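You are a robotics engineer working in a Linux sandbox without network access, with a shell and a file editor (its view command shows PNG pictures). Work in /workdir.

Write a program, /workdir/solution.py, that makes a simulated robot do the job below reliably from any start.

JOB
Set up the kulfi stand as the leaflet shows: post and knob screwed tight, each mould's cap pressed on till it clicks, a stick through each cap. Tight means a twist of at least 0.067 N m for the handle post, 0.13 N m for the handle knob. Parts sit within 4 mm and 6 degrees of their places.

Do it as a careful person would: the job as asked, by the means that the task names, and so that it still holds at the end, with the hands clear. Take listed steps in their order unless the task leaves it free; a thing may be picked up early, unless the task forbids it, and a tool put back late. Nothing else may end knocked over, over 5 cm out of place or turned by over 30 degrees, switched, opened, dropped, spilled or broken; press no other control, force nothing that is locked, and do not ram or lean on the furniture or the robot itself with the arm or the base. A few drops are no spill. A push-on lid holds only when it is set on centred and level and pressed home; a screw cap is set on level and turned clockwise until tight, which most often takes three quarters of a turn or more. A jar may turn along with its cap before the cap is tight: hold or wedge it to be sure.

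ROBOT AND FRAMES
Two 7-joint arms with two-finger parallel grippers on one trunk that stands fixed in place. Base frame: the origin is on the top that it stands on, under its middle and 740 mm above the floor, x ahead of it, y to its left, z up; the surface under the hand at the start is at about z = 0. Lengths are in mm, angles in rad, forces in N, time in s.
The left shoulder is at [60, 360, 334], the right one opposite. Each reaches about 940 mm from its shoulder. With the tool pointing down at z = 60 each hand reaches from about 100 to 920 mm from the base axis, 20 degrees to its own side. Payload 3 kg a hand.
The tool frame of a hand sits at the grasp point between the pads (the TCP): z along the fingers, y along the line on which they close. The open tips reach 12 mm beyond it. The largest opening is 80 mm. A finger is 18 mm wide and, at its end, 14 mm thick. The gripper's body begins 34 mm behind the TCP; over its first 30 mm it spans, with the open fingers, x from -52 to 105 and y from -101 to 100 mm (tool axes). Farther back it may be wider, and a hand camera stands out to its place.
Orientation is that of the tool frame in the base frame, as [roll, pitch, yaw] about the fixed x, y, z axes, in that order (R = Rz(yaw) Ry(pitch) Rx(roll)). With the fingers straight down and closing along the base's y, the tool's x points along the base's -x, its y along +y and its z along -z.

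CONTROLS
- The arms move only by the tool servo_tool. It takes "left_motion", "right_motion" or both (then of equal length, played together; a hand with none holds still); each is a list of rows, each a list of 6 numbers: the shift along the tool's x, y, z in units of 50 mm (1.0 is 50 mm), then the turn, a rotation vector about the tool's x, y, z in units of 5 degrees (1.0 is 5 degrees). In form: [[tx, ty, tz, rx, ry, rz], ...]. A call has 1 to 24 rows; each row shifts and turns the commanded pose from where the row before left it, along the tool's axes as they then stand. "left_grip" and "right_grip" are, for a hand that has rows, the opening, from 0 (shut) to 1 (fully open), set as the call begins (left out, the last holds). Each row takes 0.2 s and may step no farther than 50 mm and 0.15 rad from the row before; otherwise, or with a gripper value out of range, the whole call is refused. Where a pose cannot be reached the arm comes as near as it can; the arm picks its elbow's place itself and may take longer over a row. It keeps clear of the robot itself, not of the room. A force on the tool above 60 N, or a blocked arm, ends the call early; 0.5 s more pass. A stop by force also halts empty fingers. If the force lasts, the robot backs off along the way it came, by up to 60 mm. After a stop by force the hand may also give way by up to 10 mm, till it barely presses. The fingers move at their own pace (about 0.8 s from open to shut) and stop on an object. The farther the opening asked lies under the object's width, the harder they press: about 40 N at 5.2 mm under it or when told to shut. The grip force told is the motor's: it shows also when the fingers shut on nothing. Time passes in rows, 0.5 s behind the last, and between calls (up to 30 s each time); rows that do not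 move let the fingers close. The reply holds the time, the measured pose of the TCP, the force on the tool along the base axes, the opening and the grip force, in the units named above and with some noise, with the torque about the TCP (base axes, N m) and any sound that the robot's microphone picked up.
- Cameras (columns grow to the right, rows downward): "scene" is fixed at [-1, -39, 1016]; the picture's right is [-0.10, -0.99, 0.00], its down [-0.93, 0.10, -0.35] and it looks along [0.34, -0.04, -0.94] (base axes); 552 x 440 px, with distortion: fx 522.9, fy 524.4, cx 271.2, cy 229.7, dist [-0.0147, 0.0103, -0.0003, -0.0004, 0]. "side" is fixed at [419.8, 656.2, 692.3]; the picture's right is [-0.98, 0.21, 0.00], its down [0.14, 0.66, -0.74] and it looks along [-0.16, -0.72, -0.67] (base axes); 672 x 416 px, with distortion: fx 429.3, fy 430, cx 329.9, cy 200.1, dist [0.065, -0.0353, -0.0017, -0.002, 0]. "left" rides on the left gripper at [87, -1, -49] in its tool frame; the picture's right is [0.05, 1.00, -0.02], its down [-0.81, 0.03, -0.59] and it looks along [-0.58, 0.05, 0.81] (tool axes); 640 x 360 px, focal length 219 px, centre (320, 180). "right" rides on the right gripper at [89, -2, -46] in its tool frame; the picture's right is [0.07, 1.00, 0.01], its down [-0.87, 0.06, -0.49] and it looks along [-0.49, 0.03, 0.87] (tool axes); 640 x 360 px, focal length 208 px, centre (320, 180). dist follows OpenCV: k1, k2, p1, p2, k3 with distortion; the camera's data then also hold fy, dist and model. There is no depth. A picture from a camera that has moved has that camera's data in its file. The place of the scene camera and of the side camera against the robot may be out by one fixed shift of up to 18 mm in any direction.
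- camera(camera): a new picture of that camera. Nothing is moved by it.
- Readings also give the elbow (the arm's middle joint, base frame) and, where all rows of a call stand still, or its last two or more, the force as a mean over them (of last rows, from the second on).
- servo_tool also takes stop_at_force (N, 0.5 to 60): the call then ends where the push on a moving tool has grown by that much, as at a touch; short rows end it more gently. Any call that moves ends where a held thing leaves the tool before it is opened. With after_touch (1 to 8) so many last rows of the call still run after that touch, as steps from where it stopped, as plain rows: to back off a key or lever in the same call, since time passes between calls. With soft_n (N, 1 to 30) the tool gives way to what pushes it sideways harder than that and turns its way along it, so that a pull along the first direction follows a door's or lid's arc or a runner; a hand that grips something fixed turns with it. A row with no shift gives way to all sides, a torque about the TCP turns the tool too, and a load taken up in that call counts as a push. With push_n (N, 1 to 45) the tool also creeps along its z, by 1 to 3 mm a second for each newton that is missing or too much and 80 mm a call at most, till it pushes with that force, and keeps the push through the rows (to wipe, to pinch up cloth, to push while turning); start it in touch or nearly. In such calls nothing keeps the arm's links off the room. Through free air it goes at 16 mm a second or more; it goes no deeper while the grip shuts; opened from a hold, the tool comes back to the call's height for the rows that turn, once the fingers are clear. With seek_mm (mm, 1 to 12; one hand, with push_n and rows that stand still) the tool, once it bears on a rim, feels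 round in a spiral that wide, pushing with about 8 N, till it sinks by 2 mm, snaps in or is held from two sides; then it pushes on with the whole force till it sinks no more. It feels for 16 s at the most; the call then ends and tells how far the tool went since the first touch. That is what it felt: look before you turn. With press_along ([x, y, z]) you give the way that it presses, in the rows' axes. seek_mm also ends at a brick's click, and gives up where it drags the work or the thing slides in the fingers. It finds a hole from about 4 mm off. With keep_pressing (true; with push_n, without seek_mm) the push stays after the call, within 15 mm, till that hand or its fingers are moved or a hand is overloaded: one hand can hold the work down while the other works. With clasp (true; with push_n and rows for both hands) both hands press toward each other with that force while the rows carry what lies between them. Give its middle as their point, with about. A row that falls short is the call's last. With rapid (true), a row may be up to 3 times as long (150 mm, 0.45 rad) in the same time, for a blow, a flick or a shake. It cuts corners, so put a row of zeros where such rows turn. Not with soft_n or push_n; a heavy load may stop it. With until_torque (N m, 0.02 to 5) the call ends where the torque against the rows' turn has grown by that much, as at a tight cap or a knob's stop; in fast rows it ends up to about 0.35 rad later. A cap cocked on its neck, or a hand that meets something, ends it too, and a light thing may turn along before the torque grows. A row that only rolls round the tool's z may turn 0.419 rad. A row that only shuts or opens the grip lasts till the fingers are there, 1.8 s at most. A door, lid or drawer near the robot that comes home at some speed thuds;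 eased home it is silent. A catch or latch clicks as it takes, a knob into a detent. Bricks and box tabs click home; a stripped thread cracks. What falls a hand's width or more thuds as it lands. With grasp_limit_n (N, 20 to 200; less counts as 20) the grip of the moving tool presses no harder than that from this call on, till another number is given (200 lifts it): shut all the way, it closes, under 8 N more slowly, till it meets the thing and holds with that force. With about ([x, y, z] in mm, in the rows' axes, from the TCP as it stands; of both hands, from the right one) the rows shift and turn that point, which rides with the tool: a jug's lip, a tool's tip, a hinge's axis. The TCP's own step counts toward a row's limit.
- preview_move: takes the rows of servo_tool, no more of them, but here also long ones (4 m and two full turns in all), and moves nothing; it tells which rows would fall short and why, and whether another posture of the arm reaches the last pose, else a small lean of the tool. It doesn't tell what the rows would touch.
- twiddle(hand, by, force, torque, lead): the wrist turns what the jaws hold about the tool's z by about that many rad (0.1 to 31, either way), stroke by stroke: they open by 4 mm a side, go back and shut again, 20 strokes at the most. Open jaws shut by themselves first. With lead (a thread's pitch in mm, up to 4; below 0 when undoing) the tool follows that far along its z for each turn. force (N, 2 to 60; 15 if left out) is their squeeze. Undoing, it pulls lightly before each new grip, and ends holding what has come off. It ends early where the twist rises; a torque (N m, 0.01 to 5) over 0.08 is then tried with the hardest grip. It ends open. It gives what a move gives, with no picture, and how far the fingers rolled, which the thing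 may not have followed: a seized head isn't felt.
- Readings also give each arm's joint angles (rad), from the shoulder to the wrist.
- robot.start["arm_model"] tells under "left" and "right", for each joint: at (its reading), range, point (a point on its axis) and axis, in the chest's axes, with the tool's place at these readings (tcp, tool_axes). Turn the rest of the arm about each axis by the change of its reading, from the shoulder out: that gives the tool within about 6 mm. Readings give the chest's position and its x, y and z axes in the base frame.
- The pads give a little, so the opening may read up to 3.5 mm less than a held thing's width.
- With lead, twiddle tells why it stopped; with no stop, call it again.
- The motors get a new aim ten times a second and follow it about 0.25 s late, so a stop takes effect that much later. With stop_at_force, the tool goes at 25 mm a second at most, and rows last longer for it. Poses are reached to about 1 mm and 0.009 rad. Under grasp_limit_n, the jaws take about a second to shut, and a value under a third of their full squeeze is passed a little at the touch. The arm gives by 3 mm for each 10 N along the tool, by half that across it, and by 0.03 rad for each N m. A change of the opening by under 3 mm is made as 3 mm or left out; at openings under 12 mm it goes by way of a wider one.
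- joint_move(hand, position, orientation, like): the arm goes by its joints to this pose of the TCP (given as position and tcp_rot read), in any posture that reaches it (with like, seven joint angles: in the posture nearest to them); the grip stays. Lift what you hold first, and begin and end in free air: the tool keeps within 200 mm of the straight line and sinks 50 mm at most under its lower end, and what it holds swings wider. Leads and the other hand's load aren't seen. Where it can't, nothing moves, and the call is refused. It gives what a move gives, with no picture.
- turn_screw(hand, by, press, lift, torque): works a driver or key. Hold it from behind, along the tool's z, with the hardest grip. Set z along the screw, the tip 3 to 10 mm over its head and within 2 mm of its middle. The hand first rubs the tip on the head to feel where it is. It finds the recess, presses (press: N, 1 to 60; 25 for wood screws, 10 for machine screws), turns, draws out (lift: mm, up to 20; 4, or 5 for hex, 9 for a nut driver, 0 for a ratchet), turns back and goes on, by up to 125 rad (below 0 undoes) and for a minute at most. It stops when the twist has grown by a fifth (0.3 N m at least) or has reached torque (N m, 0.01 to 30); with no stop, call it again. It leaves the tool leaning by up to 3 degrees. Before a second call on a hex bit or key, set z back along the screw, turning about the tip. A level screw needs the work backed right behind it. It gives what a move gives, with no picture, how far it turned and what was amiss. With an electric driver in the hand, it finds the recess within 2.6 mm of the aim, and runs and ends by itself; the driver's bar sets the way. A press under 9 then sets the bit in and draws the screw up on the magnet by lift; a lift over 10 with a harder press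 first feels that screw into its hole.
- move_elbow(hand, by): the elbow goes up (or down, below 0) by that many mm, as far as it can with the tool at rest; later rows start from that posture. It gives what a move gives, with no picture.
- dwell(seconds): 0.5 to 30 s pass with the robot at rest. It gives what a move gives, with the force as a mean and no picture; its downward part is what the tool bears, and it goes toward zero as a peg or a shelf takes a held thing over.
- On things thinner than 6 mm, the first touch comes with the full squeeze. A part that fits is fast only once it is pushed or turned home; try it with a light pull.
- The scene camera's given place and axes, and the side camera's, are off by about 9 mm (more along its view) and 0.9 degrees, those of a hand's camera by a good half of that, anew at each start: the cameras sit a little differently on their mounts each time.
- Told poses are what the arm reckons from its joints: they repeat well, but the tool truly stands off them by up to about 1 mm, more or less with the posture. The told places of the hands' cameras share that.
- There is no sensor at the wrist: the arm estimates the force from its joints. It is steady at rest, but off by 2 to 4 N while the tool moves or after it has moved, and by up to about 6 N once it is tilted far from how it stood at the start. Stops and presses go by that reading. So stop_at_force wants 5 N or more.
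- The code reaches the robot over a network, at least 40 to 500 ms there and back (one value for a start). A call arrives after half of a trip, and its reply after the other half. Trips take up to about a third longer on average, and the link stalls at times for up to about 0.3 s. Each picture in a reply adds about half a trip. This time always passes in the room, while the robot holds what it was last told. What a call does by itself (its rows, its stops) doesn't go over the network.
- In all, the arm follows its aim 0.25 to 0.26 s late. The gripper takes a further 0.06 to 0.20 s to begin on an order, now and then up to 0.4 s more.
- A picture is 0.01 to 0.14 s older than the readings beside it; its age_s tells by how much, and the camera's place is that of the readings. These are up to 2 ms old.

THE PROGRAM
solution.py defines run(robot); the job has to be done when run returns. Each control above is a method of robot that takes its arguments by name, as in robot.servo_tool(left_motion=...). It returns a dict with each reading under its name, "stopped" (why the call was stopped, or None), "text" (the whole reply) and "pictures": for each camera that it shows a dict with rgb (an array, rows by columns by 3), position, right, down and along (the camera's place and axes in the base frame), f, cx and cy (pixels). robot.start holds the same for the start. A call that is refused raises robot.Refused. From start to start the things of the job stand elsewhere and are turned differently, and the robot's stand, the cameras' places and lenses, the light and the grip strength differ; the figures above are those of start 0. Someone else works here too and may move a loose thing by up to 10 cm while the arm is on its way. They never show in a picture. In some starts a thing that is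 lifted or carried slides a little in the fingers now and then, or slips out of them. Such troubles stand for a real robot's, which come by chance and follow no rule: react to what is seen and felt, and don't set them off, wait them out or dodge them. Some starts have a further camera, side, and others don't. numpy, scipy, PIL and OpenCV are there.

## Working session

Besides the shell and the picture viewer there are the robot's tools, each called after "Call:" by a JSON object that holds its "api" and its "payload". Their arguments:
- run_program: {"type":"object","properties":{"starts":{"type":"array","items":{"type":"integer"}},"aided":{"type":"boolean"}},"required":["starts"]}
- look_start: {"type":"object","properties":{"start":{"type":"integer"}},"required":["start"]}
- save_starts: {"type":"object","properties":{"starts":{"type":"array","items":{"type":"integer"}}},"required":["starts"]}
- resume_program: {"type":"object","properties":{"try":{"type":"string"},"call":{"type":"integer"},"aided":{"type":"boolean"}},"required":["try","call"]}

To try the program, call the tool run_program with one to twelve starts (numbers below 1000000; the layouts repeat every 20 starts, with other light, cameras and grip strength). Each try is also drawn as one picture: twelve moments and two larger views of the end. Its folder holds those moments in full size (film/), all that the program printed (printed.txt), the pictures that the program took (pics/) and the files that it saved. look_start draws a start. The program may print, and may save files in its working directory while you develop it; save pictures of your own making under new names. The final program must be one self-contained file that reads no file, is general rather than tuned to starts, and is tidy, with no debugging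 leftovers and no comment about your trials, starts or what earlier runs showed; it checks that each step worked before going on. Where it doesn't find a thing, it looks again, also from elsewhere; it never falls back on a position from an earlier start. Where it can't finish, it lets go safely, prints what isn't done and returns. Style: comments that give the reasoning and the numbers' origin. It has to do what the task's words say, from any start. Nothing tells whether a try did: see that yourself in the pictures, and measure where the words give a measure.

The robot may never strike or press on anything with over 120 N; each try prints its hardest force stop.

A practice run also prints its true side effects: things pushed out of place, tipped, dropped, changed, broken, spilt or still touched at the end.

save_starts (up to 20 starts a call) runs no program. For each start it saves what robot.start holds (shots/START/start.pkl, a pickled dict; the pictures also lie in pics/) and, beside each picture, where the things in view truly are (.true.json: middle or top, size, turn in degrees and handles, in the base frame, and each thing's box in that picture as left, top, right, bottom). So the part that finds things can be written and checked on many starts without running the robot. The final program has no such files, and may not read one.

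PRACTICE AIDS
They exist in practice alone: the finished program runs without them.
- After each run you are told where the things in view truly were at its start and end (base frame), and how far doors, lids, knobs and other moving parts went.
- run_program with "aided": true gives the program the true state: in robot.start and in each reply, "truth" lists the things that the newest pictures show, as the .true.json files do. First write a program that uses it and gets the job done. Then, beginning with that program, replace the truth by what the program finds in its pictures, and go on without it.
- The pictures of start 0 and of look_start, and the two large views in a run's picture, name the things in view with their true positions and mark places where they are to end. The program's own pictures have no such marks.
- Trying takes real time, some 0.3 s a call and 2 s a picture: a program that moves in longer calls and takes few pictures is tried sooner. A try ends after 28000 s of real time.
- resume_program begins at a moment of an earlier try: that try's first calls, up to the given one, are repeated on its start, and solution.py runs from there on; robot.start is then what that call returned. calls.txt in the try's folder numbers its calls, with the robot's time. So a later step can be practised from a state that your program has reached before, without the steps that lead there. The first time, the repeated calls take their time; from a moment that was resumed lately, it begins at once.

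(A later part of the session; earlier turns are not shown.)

```bash
cd /workdir/dev && head -c 29000 p3_job.py
```

```text
# ---- the job -------------------------------------------------------------------------------

# Heights at the kit's middle size. `grip`: of the TCP over the part's foot. `entry` and `home`:
# of its foot over the counter, where it can first touch the stand and where it belongs.
# `lean` is the one preferred; it takes the hand's body away from the knob.
Handling = namedtuple("Handling", "count grip entry home lean")
HANDLING = {POST: Handling(1, 66, 67, 56, 0.0), KNOB: Handling(1, 21, 142, 132, 0.0),
            MOULD: Handling(6, 82, 56, 8.5, 0.45), CAP: Handling(6, 13, 93.5, 85, 0.45),
            STICK: Handling(6, 120, 103, 12.3, 0.3)}
Grasp = namedtuple("Grasp", "cost placings posture pose")  # with no posture, the arm is upright
TIGHT = {POST: 0.067, KNOB: 0.13}   # N m, from the task
LOOSE_FIT = {POST: 5.5, KNOB: 3.0}  # how far they slip over their studs before the thread takes
SLIDE = 22                          # the most that a stick can slide in the fingers and still be held
BOARD = 8                           # thickness of the boards that most parts stand on
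LEANS = (-0.55, -0.45, -0.3, -0.15, 0.0, 0.1, 0.2, 0.3, 0.45, 0.6, 0.7, 0.8, 0.9, 1.0, 1.15)
EYE, SIGHT = np.array([88, 0, -47]), 0.45  # a hand's camera, and the angle from the tool's z of its picture's upper middle
ROLLS = np.linspace(-2.7, 2.7, 15)  # of the forearm, for parts in tight places
# Views (turn from the arm's bearing, lean, distance) so unlike that they show how a camera sits.
CALIBRATION_VIEWS = ((0, 0.6, 210), (1.3, 0.25, 210), (0, 0, 220), (-1.3, 0.35, 210), (-2.5, 0.25, 210), (-1, 0.45, 290))


class Job:
    def __init__(self, robot):
        self.robot, self.room = robot, Room()
        self.arms = self.left, self.right = Arm(robot, "left", self.room), Arm(robot, "right", self.room)
        self.left.other, self.right.other = self.right, self.left
        self.working, self.scale = self.left, np.ones(1)
        self.stand = Part(STAND, np.zeros(3), self.scale)
        self.loose = []    # parts seen on the counter
        self.fitted = {}   # parts on the stand, by (kind, seat)
        self.plans = {}    # placings already worked out
        self.failures = [] # (arm, rolled, place) of attempts to take a part that have failed
        self.searched = {} # how many parts of a kind were missing after the last full search
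        self.bumps = []    # columns where the fingers met something that the pictures didn't show
        self.tried = []    # poses chosen for the part at hand; another attempt keeps away from them
        self.placed = None # (arm, seat) of a part that has been set down but not checked yet
        self.undone = [f"{kind.name} {number + 1}" if handling.count > 1 else kind.name
                       for kind, handling in HANDLING.items() for number in range(handling.count)]

    @property
    def counter(self):
        return self.stand.position[2]

    def level(self, height):
        return self.counter + self.scale[0] * height

    def free_seats(self, kind):
        return [seat for seat in range(HANDLING[kind].count) if (kind, seat) not in self.fitted]

    def travel_height(self, arm):
        """Fingertips or load pass 15 over the knob, which at 157 is the highest thing of the kit."""
        hanging = np.linalg.norm(arm.held.place[:3]) + SLIDE / 2 if arm.held else 0
        return self.level(157) + max(hanging, 18) + 15

    def obstacles(self, but=None):
        parts = [part for part in (self.stand, *self.loose, *self.fitted.values()) if part is not but]
        # An arm's base is a pillar on a wider foot that reaches back; a cloth lies in the corner.
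        fixed = [[arm.base[0] - back, arm.base[1], *size] for arm in self.arms for back, *size in ((0, 76, 400), (45, 95, 160))]
        fixed += MAST + [[*self.room.place(330, -460)[:2], 100, 60]]
        return [column for part in parts for column in part.columns()] + fixed + self.bumps

    # ---- looking ---------------------------------------------------------------------------

    def use(self, arm, point):
        """Makes way for this arm to work at the point, once the stand is found and with it the walls."""
        if self.stand.likeness:
            self.working = arm.other
            self.park(arm.other, point)
        self.working = arm

    def park(self, arm, point):
        """Takes the whole arm 460 from the stand and the point; nearer, the robot keeps the other hand off them."""
        def distance(poses):
            return sum(np.min([span(arm.base + share * (poses[..., :3] - arm.base) - place) + 150 * (1 - share)
                               for share in (0.33, 0.66, 1)], 0).clip(max=460) for place in (self.stand.position, point))
        poses = np.array([[*(arm.base + reach * unit(yaw))[:2], 300, yaw, 0.2] for reach in range(240, 600, 50)
                          for yaw in arm.side * np.arange(-0.6, 1.3, 0.2)])
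        poses = poses[arm.upright(poses)[1] > 0]
        if distance(arm.pose) < distance(poses).max() - 25:
            self.reach_any(arm, poses[np.argsort(0.02 * span(poses - arm.pose) - distance(poses))])

    def reach_any(self, arm, poses):
        """Goes to the first of the poses that it can; if none will do from here, from the open."""
        for again in (False, True) if len(poses) else ():
            if again:
                arm.cornered = True
                self.get_clear(arm)
            for pose, in spaced([(pose,) for pose in poses], 45):
                try:
                    return arm.travel(pose, self.travel_height(arm), None if arm.held else 80)
                except NoWay:
                    continue
        raise NoWay(f"the {arm.name} arm has no way there")

    def view(self, arm):
        """A picture in which the load, if there is one, is measured and then blanked out."""
        view, part = arm.view(), arm.held
        if part:
            if part.kind in (MOULD, CAP, STICK):
                # Between the pads it can slide along x and z and swing about y.
                fit([view], [part], [(part.place, [2, 0.5, 2, 0.005, 0.03, 0.005])], (10, 4, 2))
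            rims = [circle(part.kind.width / 2 + 1.5, height, 12)[0] for height in (-2, part.kind.height)]
            view.hide(part.at(np.concatenate(rims)))
        return view

    def look(self, arm, point, eye, earlier=(), turns=(-1.6, -0.8, 0, 0.8, 1.6), leans=(0, 0.3, 0.55)):
        """A picture with the point in its upper middle, clear of the fingers, from as near the
        wanted `eye` as the arm can go and not from where `earlier` ones were taken; or None."""
        self.use(arm, point)
        eyes = grid(eye, 240, 30)
        poses = np.concatenate([np.c_[eyes, arm.bearing(eyes) + arm.side * turn, np.full(len(eyes), lean)]
                                for turn in turns for lean in leans])
        axes = tool_axes(poses)
        poses[:, :3] -= axes @ EYE
        poses[:, 2] = np.maximum(poses[:, 2], self.travel_height(arm))
        eyes = poses[:, :3] + axes @ EYE
        x, y, z = np.einsum("ni,nij->jn", point - eyes, axes)
        down, aside = np.arctan2(-x, z) - SIGHT, y / np.hypot(x, z)
        costs = span(eyes - eye) + 500 * down ** 2 + 100 * aside ** 2
        costs += 15 * np.abs(poses[:, 3] - arm.bearing(poses)) + 10 * np.abs(poses[:, 3] - arm.pose[3])
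        for view in earlier:
            costs += 3 * np.maximum(80 - span(eyes - view.eye), 0)
        order = np.argsort(costs)
        poses = poses[order[(np.abs(down[order]) < 0.35) & (np.abs(aside[order]) < 0.7)]]
        try:
            self.reach_any(arm, poses[arm.upright(poses)[1] > 3])
        except NoWay:
            return None
        return self.view(arm)

    def look_round(self, arm, point, eyes=((-80, 75), (-80, -75), (45, 0))):
        """The eyes lie ahead and left of the point. Sticks stand in a row from left to right,
        and would hide each other from an eye in line with it."""
        views = []
        for ahead, left in eyes:
            view = self.look(arm, point, point * [1, 1, 0] + self.room.axes @ [ahead, left, 290], views)
            views += [view] if view else []
        return views

    def find_stand(self):
        """A wide search ahead of the robot, and a second picture from above what it has found. The
        left hand does it: the right arm starts near the side wall, whose place isn't known yet."""
        start = self.robot.start["pictures"]
        yaw = counter_heading([View(start[name], np.zeros(6)) for name in ("scene", "left", "right")])
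        self.room.anchor(np.array([260.0, 0, 0]), yaw)
        for left in (0, 200, -200):
            seen = Part(STAND, [290, left, -5], self.scale)
            for reach, step, turns, sizes in ((240, 4, 8, 5), (45, 3, 12, 6)):
                view = self.look(self.left, seen.position + 50 * UP, seen.position + 280 * UP) or self.left.view()
                seen = find_empty_stand(view, grid(seen.position, reach, step), np.arange(turns) * np.pi / 3 / turns,
                                        np.linspace(0.9, 1.1, sizes), 0.85 * step)
            if seen.likeness > STAND.least and self.room.gap(seen.position) > 0:
                self.stand.place[:], self.scale[:], self.stand.likeness = seen.place, seen.scale, seen.likeness
                return self.room.anchor(seen.position * [1, 1, 0], yaw)
        raise Trouble("the stand was not found")

    def calibrate(self, arm):
        """A hand's camera sits some 5 mm and half a degree off its told place. Things that stand
        still must stay put whichever way the hand is turned, and that gives the correction."""
        stand, mount_spread = self.stand, [6, 6, 6, 0.01, 0.01, 0.01]
        arm.mount[:] = 0
        hub, views, matches = stand.at(50 * UP), [], []
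        for turn, lean, distance in CALIBRATION_VIEWS:
            back = -tool_axes(np.array([0, 0, 0, arm.bearing(hub) + arm.side * turn, lean - SIGHT]))[:, 2]
            view = self.look(arm, hub, hub + distance * back, turns=[turn], leans=[lean])
            seen = view and find_empty_stand(view, grid(stand.position, 32, 2), stand.place[5] + np.linspace(-0.06, 0.06, 4),
                                             self.scale + np.linspace(-0.06, 0.06, 7), 2)
            if seen and seen.likeness > 0.7 * STAND.least:
                fit([view], [seen], [(seen.place, [3, 3, 10, 0, 0, 0.03])], (3, 2))
                views.append(view)
                matches.append(match(view, seen, 2)._replace(part=stand))
        if len(views) < 4:
            raise Trouble("the stand shows in too few pictures")
        free = [(arm.mount, mount_spread), (stand.place, [20, 20, 10, 0, 0, 0.1]), (self.scale, 0.05)]
        adjust(matches, [(array, array.copy(), spread) for array, spread in free], 2)
        if max(np.median(np.abs(misfit(found))) for found in matches) > 2:
            raise Trouble("the pictures of the stand don't agree")
        # Highlights wander on the stand; the plain edges of moulds and caps make it exact.
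        side = self.room.place(0, arm.side * 240) + self.counter * UP
        more = views + self.look_round(arm, side, ((-90, 95), (-90, -95), (80, 0)))
        self.note(more, side, 480, (MOULD, CAP))
        marks, self.loose = self.loose, []
        fit(more, marks if len(marks) > 3 else marks + [stand], [(arm.mount, mount_spread)]
            + [(part.place, [5, 5, 5, 0.05 * (part.kind is CAP), 0.05 * (part.kind is CAP), 0]) for part in marks], (3, 2, 2))
        fit(views, [stand], free[1:], (4, 2, 2))

    def get_bearings(self):
        self.find_stand()
        self.calibrate(self.right)
        self.calibrate(self.left)

    def wanted(self, kind):
        """How many parts of this kind should still be on the counter."""
        return len(self.free_seats(kind)) - sum(arm.held.kind is kind for arm in self.arms if arm.held)

    def ground(self, middle, reach, step, heights):
        """Places where a part may stand. The leaflet shows printed parts, and the robot has round
        things of its own, so these are left out."""
        feet = grid([*middle[:2], self.counter], reach, step, heights)
        taken = [self.stand.columns()[0]] + [[*arm.base[:2], 85, 400] for arm in self.arms]
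        return feet[(self.room.gap(feet) > 0) & (gap_to_columns(feet, taken) > 0)]

    def note(self, views, middle, reach, kinds=tuple(HANDLING)):
        """Renews what is known of the loose parts round this place."""
        for kind in kinds:
            # A stick only stands in a socket on its board.
            heights = (BOARD,) if kind is STICK else (0, BOARD)
            parts = spot(views, kind, self.scale, self.ground(middle, reach, 2.5, heights)) if self.wanted(kind) else []
            for old in (part for part in self.loose if part.kind is kind):
                same = [new for new in parts if span(new.position - old.position) < 12]
                if same and same[0].likeness > 0.85 * old.likeness:
                    continue
                # A poorer sighting doesn't replace a better one, and only a good look shows that it is gone.
                if in_sight(views, old) < 1.9 or still_there(views, old):
                    parts = [part for part in parts if part not in same] + [old]
            parts.sort(key=lambda part: -part.likeness)
            self.loose = [part for part in self.loose if part.kind is not kind] + parts[:self.wanted(kind)]

    def survey(self, arm, middle):
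        views = self.look_round(arm, middle)
        if len(views) < 2:
            views += self.look_round(arm.other, middle)
        if len(views) < 2:
            raise Trouble("neither hand can look there")
        self.note(views, middle, 230)
        return views

    def search(self, kind):
        """Looks over the counter, patch by patch, till all parts of this kind are plainly seen."""
        def missing():
            return self.wanted(kind) - sum(part.kind is kind and part.likeness > kind.least + 0.1 for part in self.loose)
        side = -1 if kind in (CAP, STICK) else 1
        for left in side * np.array([250, 420, 60, -250]):
            for ahead in (-40, -190, 110) if kind in TIGHT else (110, -40, -190):
                if missing() <= min(self.searched.get(kind, 0), max(self.wanted(kind) - 1, 0)):
                    return
                middle = self.room.place(ahead, left) + UP * kind.height / 2
                try:
                    self.survey(self.left if left > 0 else self.right, middle)
                except Trouble:
                    self.recover()
        self.searched[kind] = missing()

    def marks(self):
        """What shows of the stand and of the parts on it."""
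        tops = [self.fitted.get((CAP, seat)) or self.fitted.get((MOULD, seat)) for seat in range(6)]
        tops = [part for part in tops if part]
        return tops if len(tops) > 2 else tops + [self.stand]

    def track_stand(self, views):
        """Finds the stand anew, and tells how far its seats have moved."""
        stand, before, place = self.stand, self.stand.at(SEATS), self.stand.place.copy()
        for reach, step, turns in ((4, 2, range(-30, 30, 2)), (130, 3.5, range(-44, 45, 4))):
            if views and align(views, stand, self.marks(), grid(place[:3], reach, step), place[5] + np.radians(turns)) > 1:
                fit(views, self.marks(), [(stand.place, [3, 3, 0, 0, 0, 0.05])], (4, 2, 2))
                return span(stand.at(SEATS) - before).max()
        stand.place[:] = place
        raise Trouble("the stand is not to be seen")

    def inspect(self, arm, eyes=((-10, 55), (-10, -55))):
        views = self.look_round(arm, self.stand.at(70 * UP), eyes)
        self.track_stand(views)
        return views

    # ---- planning --------------------------------------------------------------------------

    def seat_foot(self, kind, seat):
        """Where the part's foot belongs, in the stand's axes: on the axis of what it goes onto."""
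        under = self.fitted.get(({CAP: MOULD, STICK: CAP}.get(kind), seat))
        middle = under.place if under else self.scale * SEATS[seat] * (kind is MOULD)
        return np.array([*middle[:2], self.scale[0] * HANDLING[kind].home])

    def stances(self, arm, point, lean, opening, columns, lift, sweep=0.0, step=7.5):
        """Poses at the point, of every yaw that the arm and the things around allow, and their costs."""
        turns = np.radians(np.arange(-210, 211, step))
        poses = np.array([[*point, arm.bearing(point) + turn, lean] for turn in turns])
        joints, slack = arm.upright(poses)
        good = slack > 0
        for moved in (shifted(poses, up=lift / 2), shifted(poses, up=lift), shifted(poses, turn=-sweep)):
            if good.any() and (moved != poses).any():
                good[good] = arm.upright(moved[good])[1] > 0
        poses, turns, joints = poses[good], turns[good], joints[good]
        gaps = clearance(poses, opening, columns)
        costs = self.risk(poses, gaps) + 0.5 * np.abs(turns - sweep / 2) + 3 * joints[:, 4] ** 2
        return poses[gaps > 0], costs[gaps > 0]

    def rolled_stances(self, arm, point, lean, opening, columns):
        """The same with the forearm rolled, which is only worth it where all else is awkward; and their joint angles."""
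        poses = np.array([[*point, yaw, lean] for yaw in np.radians(np.arange(0, 360, 5))])
        gaps = clearance(poses, opening, columns)
        poses, gaps = (np.repeat(values[gaps > 0], len(ROLLS), 0) for values in (poses, gaps))
        if not len(poses):
            return poses, gaps, []
        joints, slack = arm.rolled(poses, np.resize(ROLLS, len(poses)))
        poses, good = arm.on_lap(poses, joints), slack > 0
        return poses[good], (self.risk(poses, gaps) + 30 - np.minimum(slack, 20) / 2)[good], joints[good]

    def risk(self, poses, gaps):
        """Room for the hand counts, up to 9 mm of it, and so does being like a pose that has failed."""
        alike = [np.abs((poses - pose) / [20, 20, 40, 0.4, 0.12]).max(1) < 1 for pose in self.tried]
        return 0.5 * np.maximum(9 - gaps, 0) ** 2 + 8 * sum(alike)

    def can_reach(self, arm, pose, lift, opening, columns):
        hover = arm.hover(pose, lift)
        for route in arm.ways_to(hover, self.travel_height(arm)):
            way = np.r_[route, line(hover, pose, 12)]
            if not keeps_clear(way, opening, columns):
                break
            if arm.may_follow(way):
                return True
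            if arm.may_follow(route):
                break
        return False

    def placings(self, arm, kind, lean):
        """(cost, seat, pose) for setting such a part on the stand, the cheapest first."""
        key = arm, kind, lean, len(self.loose), len(self.fitted), len(self.tried), self.stand.place.tobytes()
        if key in self.plans:
            return self.plans[key]
        options, width = [], self.scale[0] * kind.width
        for seat in self.free_seats(kind):
            foot = self.stand.position + self.stand.axes @ self.seat_foot(kind, seat)
            poses, costs = self.stances(arm, foot + self.grip_height(kind, lean) * UP, lean, release_opening(width),
                                        self.obstacles(), self.level(165) - foot[2], 0.9 * (kind in TIGHT))
            options += [(cost, seat, pose) for cost, pose in zip(costs, poses)]
        self.plans[key] = cheapest_first(options)
        return self.plans[key]

    def choose_seat(self, arm, kind, options):
        """Of the seats that are fairly easy to serve, the one nearest the arm's base comes first:
        it leaves the fewest stances, and its neighbours would take some of those away."""
        def urgency(option):
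            return option[0] + 0.08 * span(option[2][:3] - arm.base)
        for _, seat, pose in spaced(sorted(options, key=urgency)):
            if self.can_reach(arm, pose, 30, release_opening(self.scale[0] * kind.width), self.obstacles()):
                return seat, pose
        return None

    def highest_grip(self, kind, lean):
        """The fingertips have to reach 7 down the part's wall."""
        return self.scale[0] * kind.high - 7 + 12 * np.cos(lean) + 9 * abs(np.sin(lean))

    def grip_height(self, kind, lean):
        """At least so high that the fingertips stay 2 over the part's foot, and the rest of the hand 4."""
        x, z = hand_rods(0).T[:2]
        return max(self.scale[0] * HANDLING[kind].grip, np.max(z * np.cos(lean) - x * np.sin(lean) + np.where(z > -30, 2, 4)))

    def grasps(self, arm, part, columns, rolled, views=()):
        """Unlike ways to take the part, the cheapest first. The placings that follow keep its lean."""
        options, low, opening = [], part.kind in (KNOB, CAP), part.width + 12
        for lean in (lean for lean in LEANS if self.grip_height(part.kind, lean) < self.highest_grip(part.kind, lean)):
            point = part.position + self.grip_height(part.kind, lean) * part.axes[:, 2]
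            if rolled:
                poses, costs, postures = self.rolled_stances(arm, point, lean, opening, columns)
            else:
                # Low parts lie between tall ones, so their yaws are tried finely; tall ones stand in sockets.
                poses, costs = self.stances(arm, point, lean, opening, columns, 0 if low else 28, step=2.5 if low else 7.5)
                postures = [None] * len(poses)
            if len(poses):
                placings = self.placings(arm, part.kind, lean)
                costs += 0.7 * placings[0][0] if placings else 45
                costs += 6 * abs(lean - HANDLING[part.kind].lean) + 80 * np.abs(tool_axes(poses)[:, :, 1] @ part.axes[:, 2])
                if low and views:
                    costs += 25 * darkness_beside(views, part, poses[:, 3])
                options += [Grasp(cost, placings, posture, pose) for cost, posture, pose in zip(costs, postures, poses)]
        return spaced(cheapest_first(options))

    def failed_at(self, part):
        return [(arm, rolled) for arm, rolled, place in self.failures if span(place - part.position) < 8]

    def choose_part(self, kind):
        """The arm, whether it rolls its forearm, and the part. The most awkward part goes first, while
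        there are seats to choose from; one that has failed goes last."""
        choices = []
        for part in (part for part in self.loose if part.kind is kind):
            failed = self.failed_at(part)
            near = min(self.arms, key=lambda arm: span(part.position - arm.base) + 150 * (arm is not self.working))
            ways, columns = [], self.obstacles(but=part)
            # The far arm and rolled postures are only worked out where all before them cost over `worth`.
            for arm, rolled, extra, worth in ((near, False, 0, 0), (near.other, False, 8, 20),
                                              (near, True, 0, 28), (near.other, True, 0, 28)):
                if all(way[0] > worth for way in ways):
                    ways += [(grasp.cost + extra + 12 * failed.count((arm, rolled)), arm, rolled)
                             for grasp in self.grasps(arm, part, columns, rolled)[:1]]
            if ways:
                cost, arm, rolled = cheapest_first(ways)[0]
                choices.append((100 * (len(failed) // 2) + 5 * (arm is not self.working) - cost, arm, rolled, part))
        if not choices:
            raise Trouble(f"no {kind.name} was found that a hand can get at")
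        return cheapest_first(choices)[0][1:]

    def way_in(self, arm, grasp, part, columns):
        """For a rolled posture: the pose in the open to start from, the joint angles to swing through,
        and the poses from there to just over the part. () for an upright one; None if there is no way."""
        opening, lift = part.width + 12, hover_height(part, grasp.pose)
        if grasp.posture is None:
            return () if self.can_reach(arm, grasp.pose, lift, opening, columns) else None
        hover = arm.hover(grasp.pose, lift)
        postures = arm.follow(grasp.posture, line(grasp.pose, hover, 10))
        if postures is None or not keeps_clear([hover, grasp.pose], opening, columns):
            return None
        poses, joints = arm.retreat(postures[-1], hover, arm.free_space(postures[-1], self.obstacles(), opening))
        # With each attempt that fails, a tighter swing is worth asking for.
        if arm.crowding(joints[None])[0] > 10 * len(self.failed_at(part)) or \
                any("no clear posture" in arm.objection(pose[None]) for pose in (grasp.pose, *poses[:10:3])):
            return None
        found = arm.way_out(joints, arm.free_space(joints, self.obstacles(), opening), self.travel_height(arm))
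        if found and self.can_reach(arm, found[1], 0, opening, columns):
            return found[1], found[0][::-1], poses[::-1]
        return None

    def choose_grasp(self, arm, rolled, part, views):
        """The best pose to take the part that also suits a free seat, and the way in; or None."""
        columns, unfit = self.obstacles(but=part), set()
        for kind in SOCKETS if part.kind in (KNOB, CAP) else ():
            sockets = spot(views, kind, self.scale, grid([*part.position[:2], self.level(BOARD)], 140, 2.5))
            columns += [socket.columns()[0] for socket in sockets if span(socket.position - part.position) > part.width / 2 + 3]
        for grasp in self.grasps(arm, part, columns, rolled, views):
            if grasp.pose[4] not in unfit and (way := self.way_in(arm, grasp, part, columns)) is not None:
                if self.choose_seat(arm, part.kind, grasp.placings):
                    return grasp.pose, way
                unfit.add(grasp.pose[4])
        if not unfit:
            self.failures += self.failures[-1:] * 2
            raise Trouble(f"the {arm.name} hand can't get at a {part.kind.name} that way")
        return None

    # ---- handling --------------------------------------------------------------------------

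    def nearest(self, kind, point):
        parts = [part for part in self.loose if part.kind is kind and span(part.position - point) < 60]
        if not parts:
            raise Trouble(f"a {kind.name} is no longer where it was")
        return min(parts, key=lambda part: span(part.position - point))

    def take(self, kind):
        """Picks up a part of this kind, once the tall things that stand round it are known."""
        self.search(STICK if kind in (CAP, STICK) else MOULD)
        self.search(kind)
        arm, rolled, part = self.choose_part(kind)
        self.failures.append((arm, rolled, part.position))
        views = self.survey(arm, part.at(UP * kind.height / 2))
        part = self.nearest(kind, part.position)
        self.use(arm, part.position)
        pose, way = self.choose_grasp(arm, rolled, part, views) or self.turn_stand(arm, kind)
        self.tried.append(pose)
        expected, hover = part.position, arm.hover(pose, hover_height(part, pose))
        arm.travel(way[0] if way else hover, self.travel_height(arm), part.width + 12)
        if way:
            if not (arm.swing(way[1]) and arm.may_follow(np.r_[way[2], line(hover, pose, 10)], np.pi)):
                raise NoWay(f"the {arm.name} arm can't roll its forearm there")
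            arm.play(way[2])

        # A last look from just above it: someone may have moved it while the hand was on its way.
        # If a new survey has found it in the same place again, it only shows badly from here.
        view = arm.view()
        if still_there([view], part):
            refine(views + [view], part)
        elif len(self.failed_at(part)) < 2:
            raise Trouble(f"a {kind.name} is no longer where it was")
        pose, hover = shifted([pose, hover], part.position - expected)
        arm.settle(hover)
        # A finger may land on the board beside a part; 2.5 of its wall are still enough for a grip.
        if arm.feel(np.r_[line(arm.aim, pose, 6), [pose]]) and \
                arm.pose[2] > min(pose[2] + BOARD, part.position[2] + self.highest_grip(kind, pose[4]) + 4.5):
            self.bumps += [[*(arm.position + side * arm.axes[:, 1] * (arm.opening / 2 + 7))[:2], 7, arm.pose[2] - 8]
                           for side in (-1, 1)]
            raise Trouble(f"the hand met something beside a {kind.name}")
        arm.grip(0)
        if not holds(arm, part.width):
            raise Trouble(f"the grip missed a {kind.name}")
        self.loose.remove(part)
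        arm.held, arm.source, self.bumps = part.held_by(arm), arm.pose, []
        # The flat pads centre the part between them and square it to their faces.
        arm.held.place[1] = 0
        arm.held.rest_axes = tool_axes(np.array([0, 0, 0, 0, upright_lean(arm.held)])).T
        arm.move(hover if kind in (KNOB, CAP) else shifted(arm.pose, up=28), 12)
        return arm

    def get_clear(self, arm):
        arm.break_out(self.obstacles(), self.travel_height(arm))
        arm.rise(self.travel_height(arm))

    def bring(self, arm, again):
        """Carries the load to just over a free sea
```

```bash
cd /workdir/dev && tail -c +29001 p3_job.py
```

```text
t; returns the seat and the pose that seats it."""
        part, kind = arm.held, arm.held.kind
        self.get_clear(arm)
        self.use(arm, self.stand.position)
        # A hand that leans far sees too little of the stand as it comes down, so it looks first.
        look_first = again or upright_lean(part) > 0.75
        if look_first:
            self.inspect(arm)
        seat, pose = self.choose_seat(arm, kind, self.placings(arm, kind, upright_lean(part))) or self.turn_stand(arm, kind)
        self.tried.append(pose)

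        def seated():
            home = np.array([0, 0, 0, pose[3], upright_lean(part)])
            foot = self.stand.position + self.stand.axes @ self.seat_foot(kind, seat)
            return shifted(home, foot - tool_axes(home) @ part.place[:3])

        def check():
            view, known = self.view(arm), self.stand.place.copy()
            if not look_first and self.track_stand([view]) > (7 if self.stand in self.marks() else 3):
                raise Trouble("the stand has been moved")
            if self.stand in self.marks():
                # One slanting picture of the bare, shiny stand is worth less than two from above.
                self.stand.place[:] = known

        high = shifted(seated(), up=self.level(163) - self.level(HANDLING[kind].home))
        arm.travel(high, self.travel_height(arm))
        arm.straighten()
        check()
        over = self.scale[0] * (HANDLING[kind].entry - HANDLING[kind].home)
        over += (SLIDE - 4) * (kind is STICK)
        arm.move(shifted(seated(), up=over + 14), 25, rest=1)
        check()
        arm.settle(shifted(seated(), up=over + 8))
        return seat, seated()

    def lower(self, arm, home, beyond):
        """Goes down till something bears, the last 6 mm slowly; tells how far over `home` that was."""
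        slow = shifted(home, up=6)
        way = line(slow, shifted(home, up=-beyond), 2)
        if not arm.feel(np.r_[line(arm.aim, slow, 5), way] if arm.aim[2] > slow[2] else way):
            raise Trouble("the hand met nothing where the stand should be")
        return arm.pose[2] - home[2]

    def let_go(self, arm):
        """Opens only a little, for the neighbours stand close, and draws straight up."""
        arm.grip(release_opening(arm.opening))
        arm.held = None
        arm.move(shifted(arm.pose, up=45), 15)

    def put_back(self, arm):
        """Sets the load, if there is one, back where it came from."""
        if arm.held:
            self.use(arm, arm.source[:3])
            arm.travel(arm.hover(arm.source, 30 + SLIDE), self.travel_height(arm))
            arm.settle(shifted(arm.source, up=28))
            arm.feel(line(arm.aim, shifted(arm.source, up=-3), 5))
            self.loose.append(arm.held.held_by(None))
            self.let_go(arm)

    def start_thread(self, arm, home):
        """Slips post or knob over its stud and gives it a first turn, so that it stays there."""
        kind = arm.held.kind
        stud_top = self.scale[0] * (HANDLING[kind].entry - HANDLING[kind].home)
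        slipped = shifted(home, up=stud_top - self.scale[0] * LOOSE_FIT[kind])
        enough, heights = 0.6 * LOOSE_FIT[kind], []
        sideways = tool_axes(home)[:, 1]
        for shift in [0, 5 * sideways, 0, *(2 * unit(np.arange(6) * np.pi / 3))]:
            if heights:
                arm.move(shifted(arm.pose, up=10))
                arm.settle(shifted(slipped, shift, up=arm.pose[2] - slipped[2]))
            heights.append(self.lower(arm, shifted(slipped, shift), 16))
            # If it has slid in the fingers, a touch beside the hole tells where the stud's top is.
            if heights[-1] < (LOOSE_FIT[kind] if len(heights) < 3 else heights[1]) - enough:
                arm.move(shifted(arm.pose, up=-2, turn=-0.9), turn=0.08, pressing=True)
                arm.move(shifted(arm.aim, up=2))
                return self.let_go(arm)
        raise Trouble(f"the {kind.name} did not find its stud")

    def press_home(self, arm):
        """Pushes on till the cap clicks, which may take 42 N. Each mm of the arm's give adds about
        3 N; it also gives to the side, which the aim makes up for."""
        touch, rest = arm.pose, arm.push
        while arm.push - rest < 46 and touch[2] - arm.aim[2] < 24:
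            step = 4 if arm.push - rest < 30 else 2
            arm.move(shifted(arm.aim, (touch - arm.pose)[:3] * [1, 1, 0], up=-step), 2, rest=2, pressing=True)
            if "snap" in arm.heard:
                break
        arm.move(shifted(touch, up=min(arm.pose[2] - touch[2], 0)), 4)

    def press_cap(self, arm, home):
        arm.heard = ""
        if self.lower(arm, home, 14) > 7:
            raise Trouble("a cap met the mould's rim")
        self.press_home(arm)
        self.let_go(arm)
        # For a cap too stiff for the pads' friction, the shut fingertips push on its boss.
        boss = shifted(home, up=self.level(HANDLING[CAP].home + CAP.height) + self.grip_height(CAP, home[4]) - 2 - home[2])
        for _ in range(2):
            if "snap" not in arm.heard:
                arm.settle(shifted(boss, up=20))
                arm.grip(0)
                self.lower(arm, boss, 10)
                self.press_home(arm)
                arm.move(shifted(boss, up=30), 8)
        if "snap" not in arm.heard:
            print("A cap was pressed with over 42 N, but no click was heard.")

    def place(self, kind):
        """Takes a part of this kind, unless a hand still holds one, and sets it on the stand."""
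        holder = next((arm for arm in self.arms if arm.held), None)
        arm = holder or self.take(kind)
        seat, home = self.bring(arm, bool(holder))
        self.placed = arm, seat
        if kind in TIGHT:
            self.start_thread(arm, home)
        elif kind is CAP:
            self.press_cap(arm, home)
        elif not -9 < self.lower(arm, home, 16) < (6 + SLIDE if kind is STICK else 6):
            raise Trouble(f"a {kind.name} did not go in")
        else:
            self.let_go(arm)

    def confirm(self, kind, arm, seat):
        """Sees that the part sits where it belongs; if it doesn't show, from other sides as well."""
        foot = self.seat_foot(kind, seat)
        for eyes in (((-10, 55), (-10, -55)), ((70, 40), (-80, 0), (50, -60))):
            part = self.fitted[kind, seat] = Part(STICK_END if kind is STICK else kind, foot, self.scale, self.stand)
            views = self.inspect(arm, eyes)
            if kind in TIGHT:
                return self.tighten(kind)
            refine(views, part, 2)
            if part.likeness > 0.7 * part.kind.least and np.linalg.norm(part.place[:3] - foot) < 6:
                return True
        return False

    def add(self, kind):
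        """Puts one more part of this kind on the stand; a new attempt goes on where the last one ended."""
        if not self.placed or self.placed[0].held:
            self.place(kind)
        seat, confirmed = self.placed[1], self.confirm(kind, *self.placed)
        self.placed = None
        if not confirmed:
            del self.fitted[kind, seat]
            raise Trouble(f"a {kind.name} is not in its place")
        self.tried = []
        self.undone.pop(0)

    # ---- screwing --------------------------------------------------------------------------

    def over_handle(self, kind):
        """Brings a free hand, open and upright, round post or knob. Returns the arm, the pose from
        which it can turn farthest clockwise, and how far that is."""
        for arm in sorted((arm for arm in self.arms if not arm.held), key=lambda arm: arm is not self.working):
            point = self.stand.at(UP * (HANDLING[kind].home + HANDLING[kind].grip + 2))
            yaws = self.stances(arm, point, 0.0, 50, self.obstacles(self.fitted[kind, 0]), 60)[0][:, 3]
            yaws = max(np.split(yaws, np.flatnonzero(np.diff(yaws) > 0.2) + 1), key=len)[1:-1]
            if len(yaws) < 12:
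                continue
            if arm is not self.working:
                self.inspect(arm)
            pose = np.array([*self.stand.position[:2], point[2], yaws[-1], 0])
            arm.travel(shifted(pose, up=50), self.travel_height(arm), self.scale[0] * kind.width + 16)
            arm.settle(shifted(pose, up=45))
            if arm.feel(np.r_[line(arm.aim, pose, 6), [pose]]):
                raise Trouble(f"the fingers met the {kind.name}")
            for stroke in np.arange(min(yaws[-1] - yaws[0], 4.7), 0.6, -0.6):
                if not arm.objection(line(pose, shifted(pose, up=-8, turn=-stroke), turn=0.2)):
                    arm.settle(pose, pressing=False)
                    arm.aim, arm.aim_axes = pose, tool_axes(pose)
                    return arm, pose, stroke
            arm.move(shifted(pose, up=50))
        raise NoWay(f"no hand can turn the {kind.name}")

    def tighten(self, kind):
        """Screws the part down in strokes; False if it isn't on its stud. Left alone the stand spins
        along at under 0.1 N m, so the hand also presses it on the counter: 6 mm of the arm's give
        are 15 N, which hold about 0.4 N m. That it slips beyond this spares the thread."""
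        arm, pose, stroke = self.over_handle(kind)
        width, depth, turned = self.scale[0] * kind.width, 6, 0.0

        def turn(by, pace, **stop):
            """One stroke. The twist read after letting go is the reading's own offset."""
            arm.grip(0, pressing=True)
            if not holds(arm, width):
                raise Trouble(f"the grip missed the {kind.name}")
            arm.move(shifted(pose, up=-depth), 4, pressing=True)
            stopped = arm.move(shifted(pose, up=-depth, turn=-by), turn=pace, pressing=True, **stop)
            twist, yaw = arm.twist, arm.aim[3]
            arm.move(shifted(arm.aim, up=pose[2] - arm.aim[2]), 8, pressing=True)
            arm.grip(width + 12, pressing=True)
            twist -= arm.twist
            arm.move(np.array([*pose[:3], yaw, 0]), pressing=True)
            arm.move(pose, turn=0.38, pressing=True)
            return stopped, twist, pose[3] - yaw

        def is_tight():
            """Short, slow strokes. One twist is read to about 0.07 N m, so each has to exceed what is
            asked, and together they have to do so by four times that."""
            excess = 0.0
            while excess < 0.3:
                over = turn(0.3, 0.03)[1] - TIGHT[kind]
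                if over < 0.02:
                    return False
                excess += over
            return True

        arm.grip(0, pressing=True)
        if arm.opening < width / 2:
            return False
        # Either thread takes about seven turns at the most.
        while turned < 12 * 2 * np.pi:
            stopped, twist, by = turn(stroke, 0.2, until_torque=0.3)
            turned += max(by, 2)
            if stopped or twist > 0.15:
                if is_tight():
                    arm.move(shifted(pose, up=50))
                    self.inspect(arm)
                    return True
                depth = min(depth + 1.5, 12)
            if abs(arm.joints[2]) > 0.8:
                # The elbow has crept sideways with the strokes.
                arm.move(shifted(pose, up=50))
                self.get_clear(arm)
                arm, pose, stroke = self.over_handle(kind)
        raise Trouble(f"the {kind.name} does not get tight")

    def turn_stand(self, server, kind):
        """Turns the stand by its knob till a free seat is on the far side from that arm, where
        every lean suits it, and ends the attempt. Clockwise keeps the knob tight."""
        if kind not in TIGHT:
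            seats = heading(self.stand.at(SEATS[self.free_seats(kind)]) - self.stand.position)
            angle = np.min((seats - server.bearing(self.stand.position) - 0.5) % (2 * np.pi)) + 0.5
            try:
                arm, pose, stroke = self.over_handle(KNOB)
            except NoWay:
                self.put_back(server)
                arm, pose, stroke = self.over_handle(KNOB)
            turned = shifted(pose, turn=-min(stroke, angle))
            arm.grip(0, pressing=True)
            arm.move(turned, turn=0.1, rest=1, pressing=True)
            self.stand.place[5] += turned[3] - pose[3]
            self.let_go(arm)
            self.inspect(arm)
        raise Trouble("no free seat was within reach")

    # ---- the whole -------------------------------------------------------------------------

    def recover(self):
        """Gets the working hand up into free air, with its load if it still has it."""
        arm = self.working
        arm.relax()
        if arm.held and not holds(arm, arm.held.width):
            arm.held = None
        if not arm.held and arm.squeeze > 5:
            arm.grip(release_opening(arm.opening))
        self.get_clear(arm)

    def persist(self, step, *arguments, attempts=10):
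        """Tries the step till it works; False if it doesn't."""
        for attempt in range(attempts):
            try:
                if attempt:
                    self.recover()
                step(*arguments)
                return True
            except (Trouble, self.robot.Refused) as trouble:
                print(f"Setback: {trouble}")
                self.working.cornered |= isinstance(trouble, NoWay)
        return False

    def assemble(self):
        """The leaflet's steps in its order."""
        return self.persist(self.get_bearings, attempts=4) and \
            all(self.persist(self.add, kind) for kind, handling in HANDLING.items() for _ in range(handling.count))

    def withdraw(self):
        """Takes the hands away, empty."""
        for arm in self.arms:
            self.put_back(arm)
        self.park(self.working, self.stand.position)


def release_opening(width):
    """Under 12 mm the gripper opens by way of a wider opening."""
    return max(width + 6, 14)


def hover_height(part, pose):
    """How far over the grasping pose the fingertips are 10 clear of the part."""
    return part.at(UP * part.kind.height)[2] - pose[2] + 22


def holds(arm, width):
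    """The pads give, so the opening reads up to 3.5 under a thing's width."""
    return max(width - 5, 1.5) < arm.opening < width + 3


def still_there(views, part):
    return likeness(views, part, grid(part.position, 2, 1)).max() > 0.7 * part.kind.least


def upright_lean(held):
    """The lean at which the hand holds this load upright."""
    axis = held.holder.axes.T @ held.axes[:, 2]
    return np.arctan2(axis[0], -axis[2])


def spaced(options, apart=20, most=24):
    """The first options (..., pose) that aren't nearly the same as one before them."""
    kept = []
    for option in options:
        if all(np.abs((option[-1] - other[-1]) / [apart, apart, apart, 0.2, 0.05]).max() > 1 for other in kept):
            kept.append(option)
            if len(kept) == most:
                break
    return kept


def darkness_beside(views, part, yaws):
    """How much darker than the rest of its surroundings it is where the fingers would come down.
    What is in their way down there is dark: the edge of a board or base plate, an empty socket."""
    def ground(yaws):
        patch = np.array([[x, y * (part.width / 2 + out)] for x in (-12, 0, 12) for y in (-1, 1) for out in (7, 15, 22)])
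        points = part.position + patch[:, :1] * unit(yaws)[:, None] + patch[:, 1:] * unit(yaws + np.pi / 2)[:, None]
        colours = np.ma.masked_invalid([view.colour(view.pixels(points)) for view in views])
        return colours.mean(0).filled(colours.mean())
    pale = np.percentile(ground(np.arange(12) * np.pi / 12), 75, axis=(0, 1))
    return np.clip(2.5 * (0.85 - (ground(yaws) / pale).min(-1)), 0, 1).mean(1)


def run(robot):
    job = Job(robot)
    if not job.assemble():
        print("Not done:", ", ".join(job.undone))
        job.persist(job.recover, attempts=2)
    job.persist(job.withdraw, attempts=3)
```

```bash
cd /workdir && dev/build && ls runs 2>/dev/null | tail -3; ls /workdir; cat dev/hook.py; cat dev/hooks.txt; cat dev/tr
```

```text
1661 /tmp/w/lib.py
042_start25
042_start27
042_start30
dev
pics
runs
shots
solution.py
start0
v


# ======== development hook ========
import pickle, time, traceback, functools
np.set_printoptions(precision=2, suppress=True, linewidth=220)
_LOG = open('log.txt', 'w'); _S = dict(clock=0, n=0, truth=[], rec=[], job=None, depth=0)
def log(*a): print(f"[{_S['n']} {_S['clock']:.0f}s]", *a, file=_LOG, flush=True)
class _Spy:
    def __init__(s, robot): s._r = robot; s.start = robot.start; s.Refused = robot.Refused; _S['rec'].append(('start', {}, robot.start))
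    def __getattr__(s, name):
        f = getattr(s._r, name)
        def call(**k):
            try: d = f(**k)
            except s.Refused as e:
                _S['rec'].append((name, k, str(e))); log('REFUSED', name, e); raise
            _S['n'] += 1; _S['clock'] = d.get('clock', _S['clock'])
            if d.get('truth'): _S['truth'] = d['truth']
            e = dict(d)
            if e.get('pictures'): e['pictures'] = {c: dict(p, rgb=cv2.imencode('.png', p['rgb'], [cv2.IMWRITE_PNG_COMPRESSION, 1])[1] if _KEEP else None) for c, p in e['pictures'].items()}
            _S['rec'].append((name, k, e))
            if d.get('stopped'): log('   stopped:', str(d['stopped'])[:110])
            if d.get('heard'): log('   heard:', d['heard'])
            return d
        return call
_KEEP = False
def _short(x):
    if isinstance(x, Arm): return x.name
    if isinstance(x, Kind): return x.name
    if isinstance(x, Part): return f'{x.kind.name}{x.position}'
    if callable(x): return ''
    if isinstance(x, View): return 'V'
    if isinstance(x, list) and len(x) > 8: return '..'
    if isinstance(x, (list, tuple)): return '(' + ','.join(_short(y) for y in x[:4]) + ')'
    if isinstance(x, np.ndarray) and x.ndim > 1: return str(x[-1])
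    if isinstance(x, float): return f'{x:.2f}'
    return str(x)
def _wrap(cls, name, before=False, after=None):
    f = getattr(cls, name)
    @functools.wraps(f)
    def g(self, *a, **k):
        if before: log('>', name, *map(_short, a))
        try: r = f(self, *a, **k)
        except Trouble as e:
            if not hasattr(e, 'told'):
                e.told = 1; log('!! TROUBLE', e, 'in', '/'.join(fr.name for fr in traceback.extract_tb(e.__traceback__) if fr.name != 'g'))
            raise
        if after: log('<', name, *map(_short, a), '=', after(self, r, *a))
        return r
    setattr(cls, name, g)
_NAMES = {'stand': 'kulfi stand', 'mould': 'kulfi mould', 'stick': 'kulfi stick', 'post': 'handle post', 'knob': 'handle knob', 'cap': 'kulfi mould cap'}
def _err(part):
    c = part.at(UP * (33.5 if part.kind is STAND else part.kind.height / 2))
    T = [t for t in _S['truth'] if t['name'] == _NAMES[part.kind.name] and span(c - t['centre']) < 30]
    return '' if not T else 'err' + str((c - min(T, key=lambda t: span(c - t['centre']))['centre']).round(1))
def _loose(job):
    return ' | '.join(f'{k.name} ' + ' '.join(f'({p.position[0]:.0f},{p.position[1]:.0f},{p.position[2]:.0f}:{p.likeness:.2f})' for p in job.loose if p.kind is k) for k in HANDLING if any(p.kind is k for p in job.loose))
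exec(_HOOKS)
_run = run
def run(robot):
    t = time.time()
    try: _run(_Spy(robot))
    except Exception: log(traceback.format_exc()); raise
    finally:
        log('END real', round(time.time() - t), 'cpu', round(time.process_time()), 'pics', sum(r[0] == 'camera' for r in _S['rec']))
        pickle.dump(_S['rec'], open('rec.pkl', 'wb'))
_res = lambda s, r, *a: _short(r)
_wrap(Job, 'find_stand', 1, lambda s, r: f'{s.stand.place} {s.scale} {_err(s.stand)} room {np.degrees(heading(s.room.axes[:, 0])):.0f}')
_wrap(Job, 'calibrate', 1, lambda s, r, a: f'{a.mount * [1, 1, 1, 57, 57, 57]} {s.stand.place} {s.scale[0]:.3f} {_err(s.stand)}\n     {_loose(s)}')
_wrap(Job, 'add', 1)
_wrap(Job, 'confirm', 0, lambda s, r, k, a, n: f'{s.fitted[k, n].likeness:.2f} off {s.fitted[k, n].place[:3] - s.seat_foot(k, n)} {_err(s.fitted[k, n])} {r}')
_wrap(Job, 'survey', 0, lambda s, r, *a: f'{len(r)} ' + _loose(s))
_wrap(Job, 'choose_part', 0, _res)
_wrap(Job, 'take', 0, lambda s, r, *a: f'open {r.opening:.1f} w {r.held.width:.1f} held {r.held.place}')
_wrap(Job, 'nearest', 0, lambda s, r, *a: f'{r.place} {r.likeness:.2f} {_err(r)}')
_wrap(Job, 'choose_grasp', 0, lambda s, r, *a: f'{r[0]} {"ROLLED " + str(r[1][1][-1]) if r[1] else ""}' if r else 'None')
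_wrap(Job, 'bring', 0, lambda s, r, a, g: f'{_short(r)} held {a.held.place * [1, 1, 1, 57, 57, 57]}')
_wrap(Job, 'track_stand', 0, lambda s, r, a: f'{r:.2f} {s.stand.place[[0, 1, 2, 5]] * [1, 1, 1, 57.3]} {_err(s.stand)}')
for _n in ('lower', 'over_handle'): _wrap(Job, _n, 0, _res)
for _n in ('tighten', 'turn_stand', 'recover', 'withdraw'): _wrap(Job, _n, 1)
_wrap(Job, 'press_home', 1)
_wrap(Arm, 'way_out', 0, lambda s, r, *a: f'{s.name} {r and len(r[0])}')
_wrap(Arm, 'swing', 0, lambda s, r, w: f'{r} {s.joints}')
_play = Arm.play
def _checked_play(arm, poses, *a, **k):
    q = arm.joints[None]
    for p in poses: q = arm.solve(q, p[None])[0]
    r = _play(arm, poses, *a, **k)
    if not r and np.abs(q[0] - arm.joints).max() > 0.12: log('   joints off', arm.name, poses[-1], q[0], arm.joints)
    return r
Arm.play = _checked_play
_obj = Arm.objection
def _told(arm, poses):
    r = _obj(arm, poses)
    if r and len(poses) > 1: log('   robot says no', arm.name, poses[-1], r.split('short:')[-1].replace(', ', ',')[:150])
    return r
Arm.objection = _told
_wrap(Arm, 'retreat', 0, lambda s, r, *a: f'{s.name} {len(r[0])} {r[0][-1]} crowd {s.crowding(r[1][None])}')
_wrap(Job, 'put_back', 0)
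#!/bin/bash
# tr RUNPREFIX [pattern] [cols]
for D in /workdir/runs/$1*; do echo "== $(basename $D) $(tail -1 $D/log.txt)"; grep -E "${2:-TROUBLE|joints off|says no|REFUSED|thud|push_cap|turn_stand}" $D/log.txt | sed 's/  */ /g; s/\[ /[/g; s/ \]/]/g' | cut -c1-${3:-170} | awk '{k=$3$4$5$6$7$8; if (c[k]++<2) print}' | head -${4:-12}; done
```

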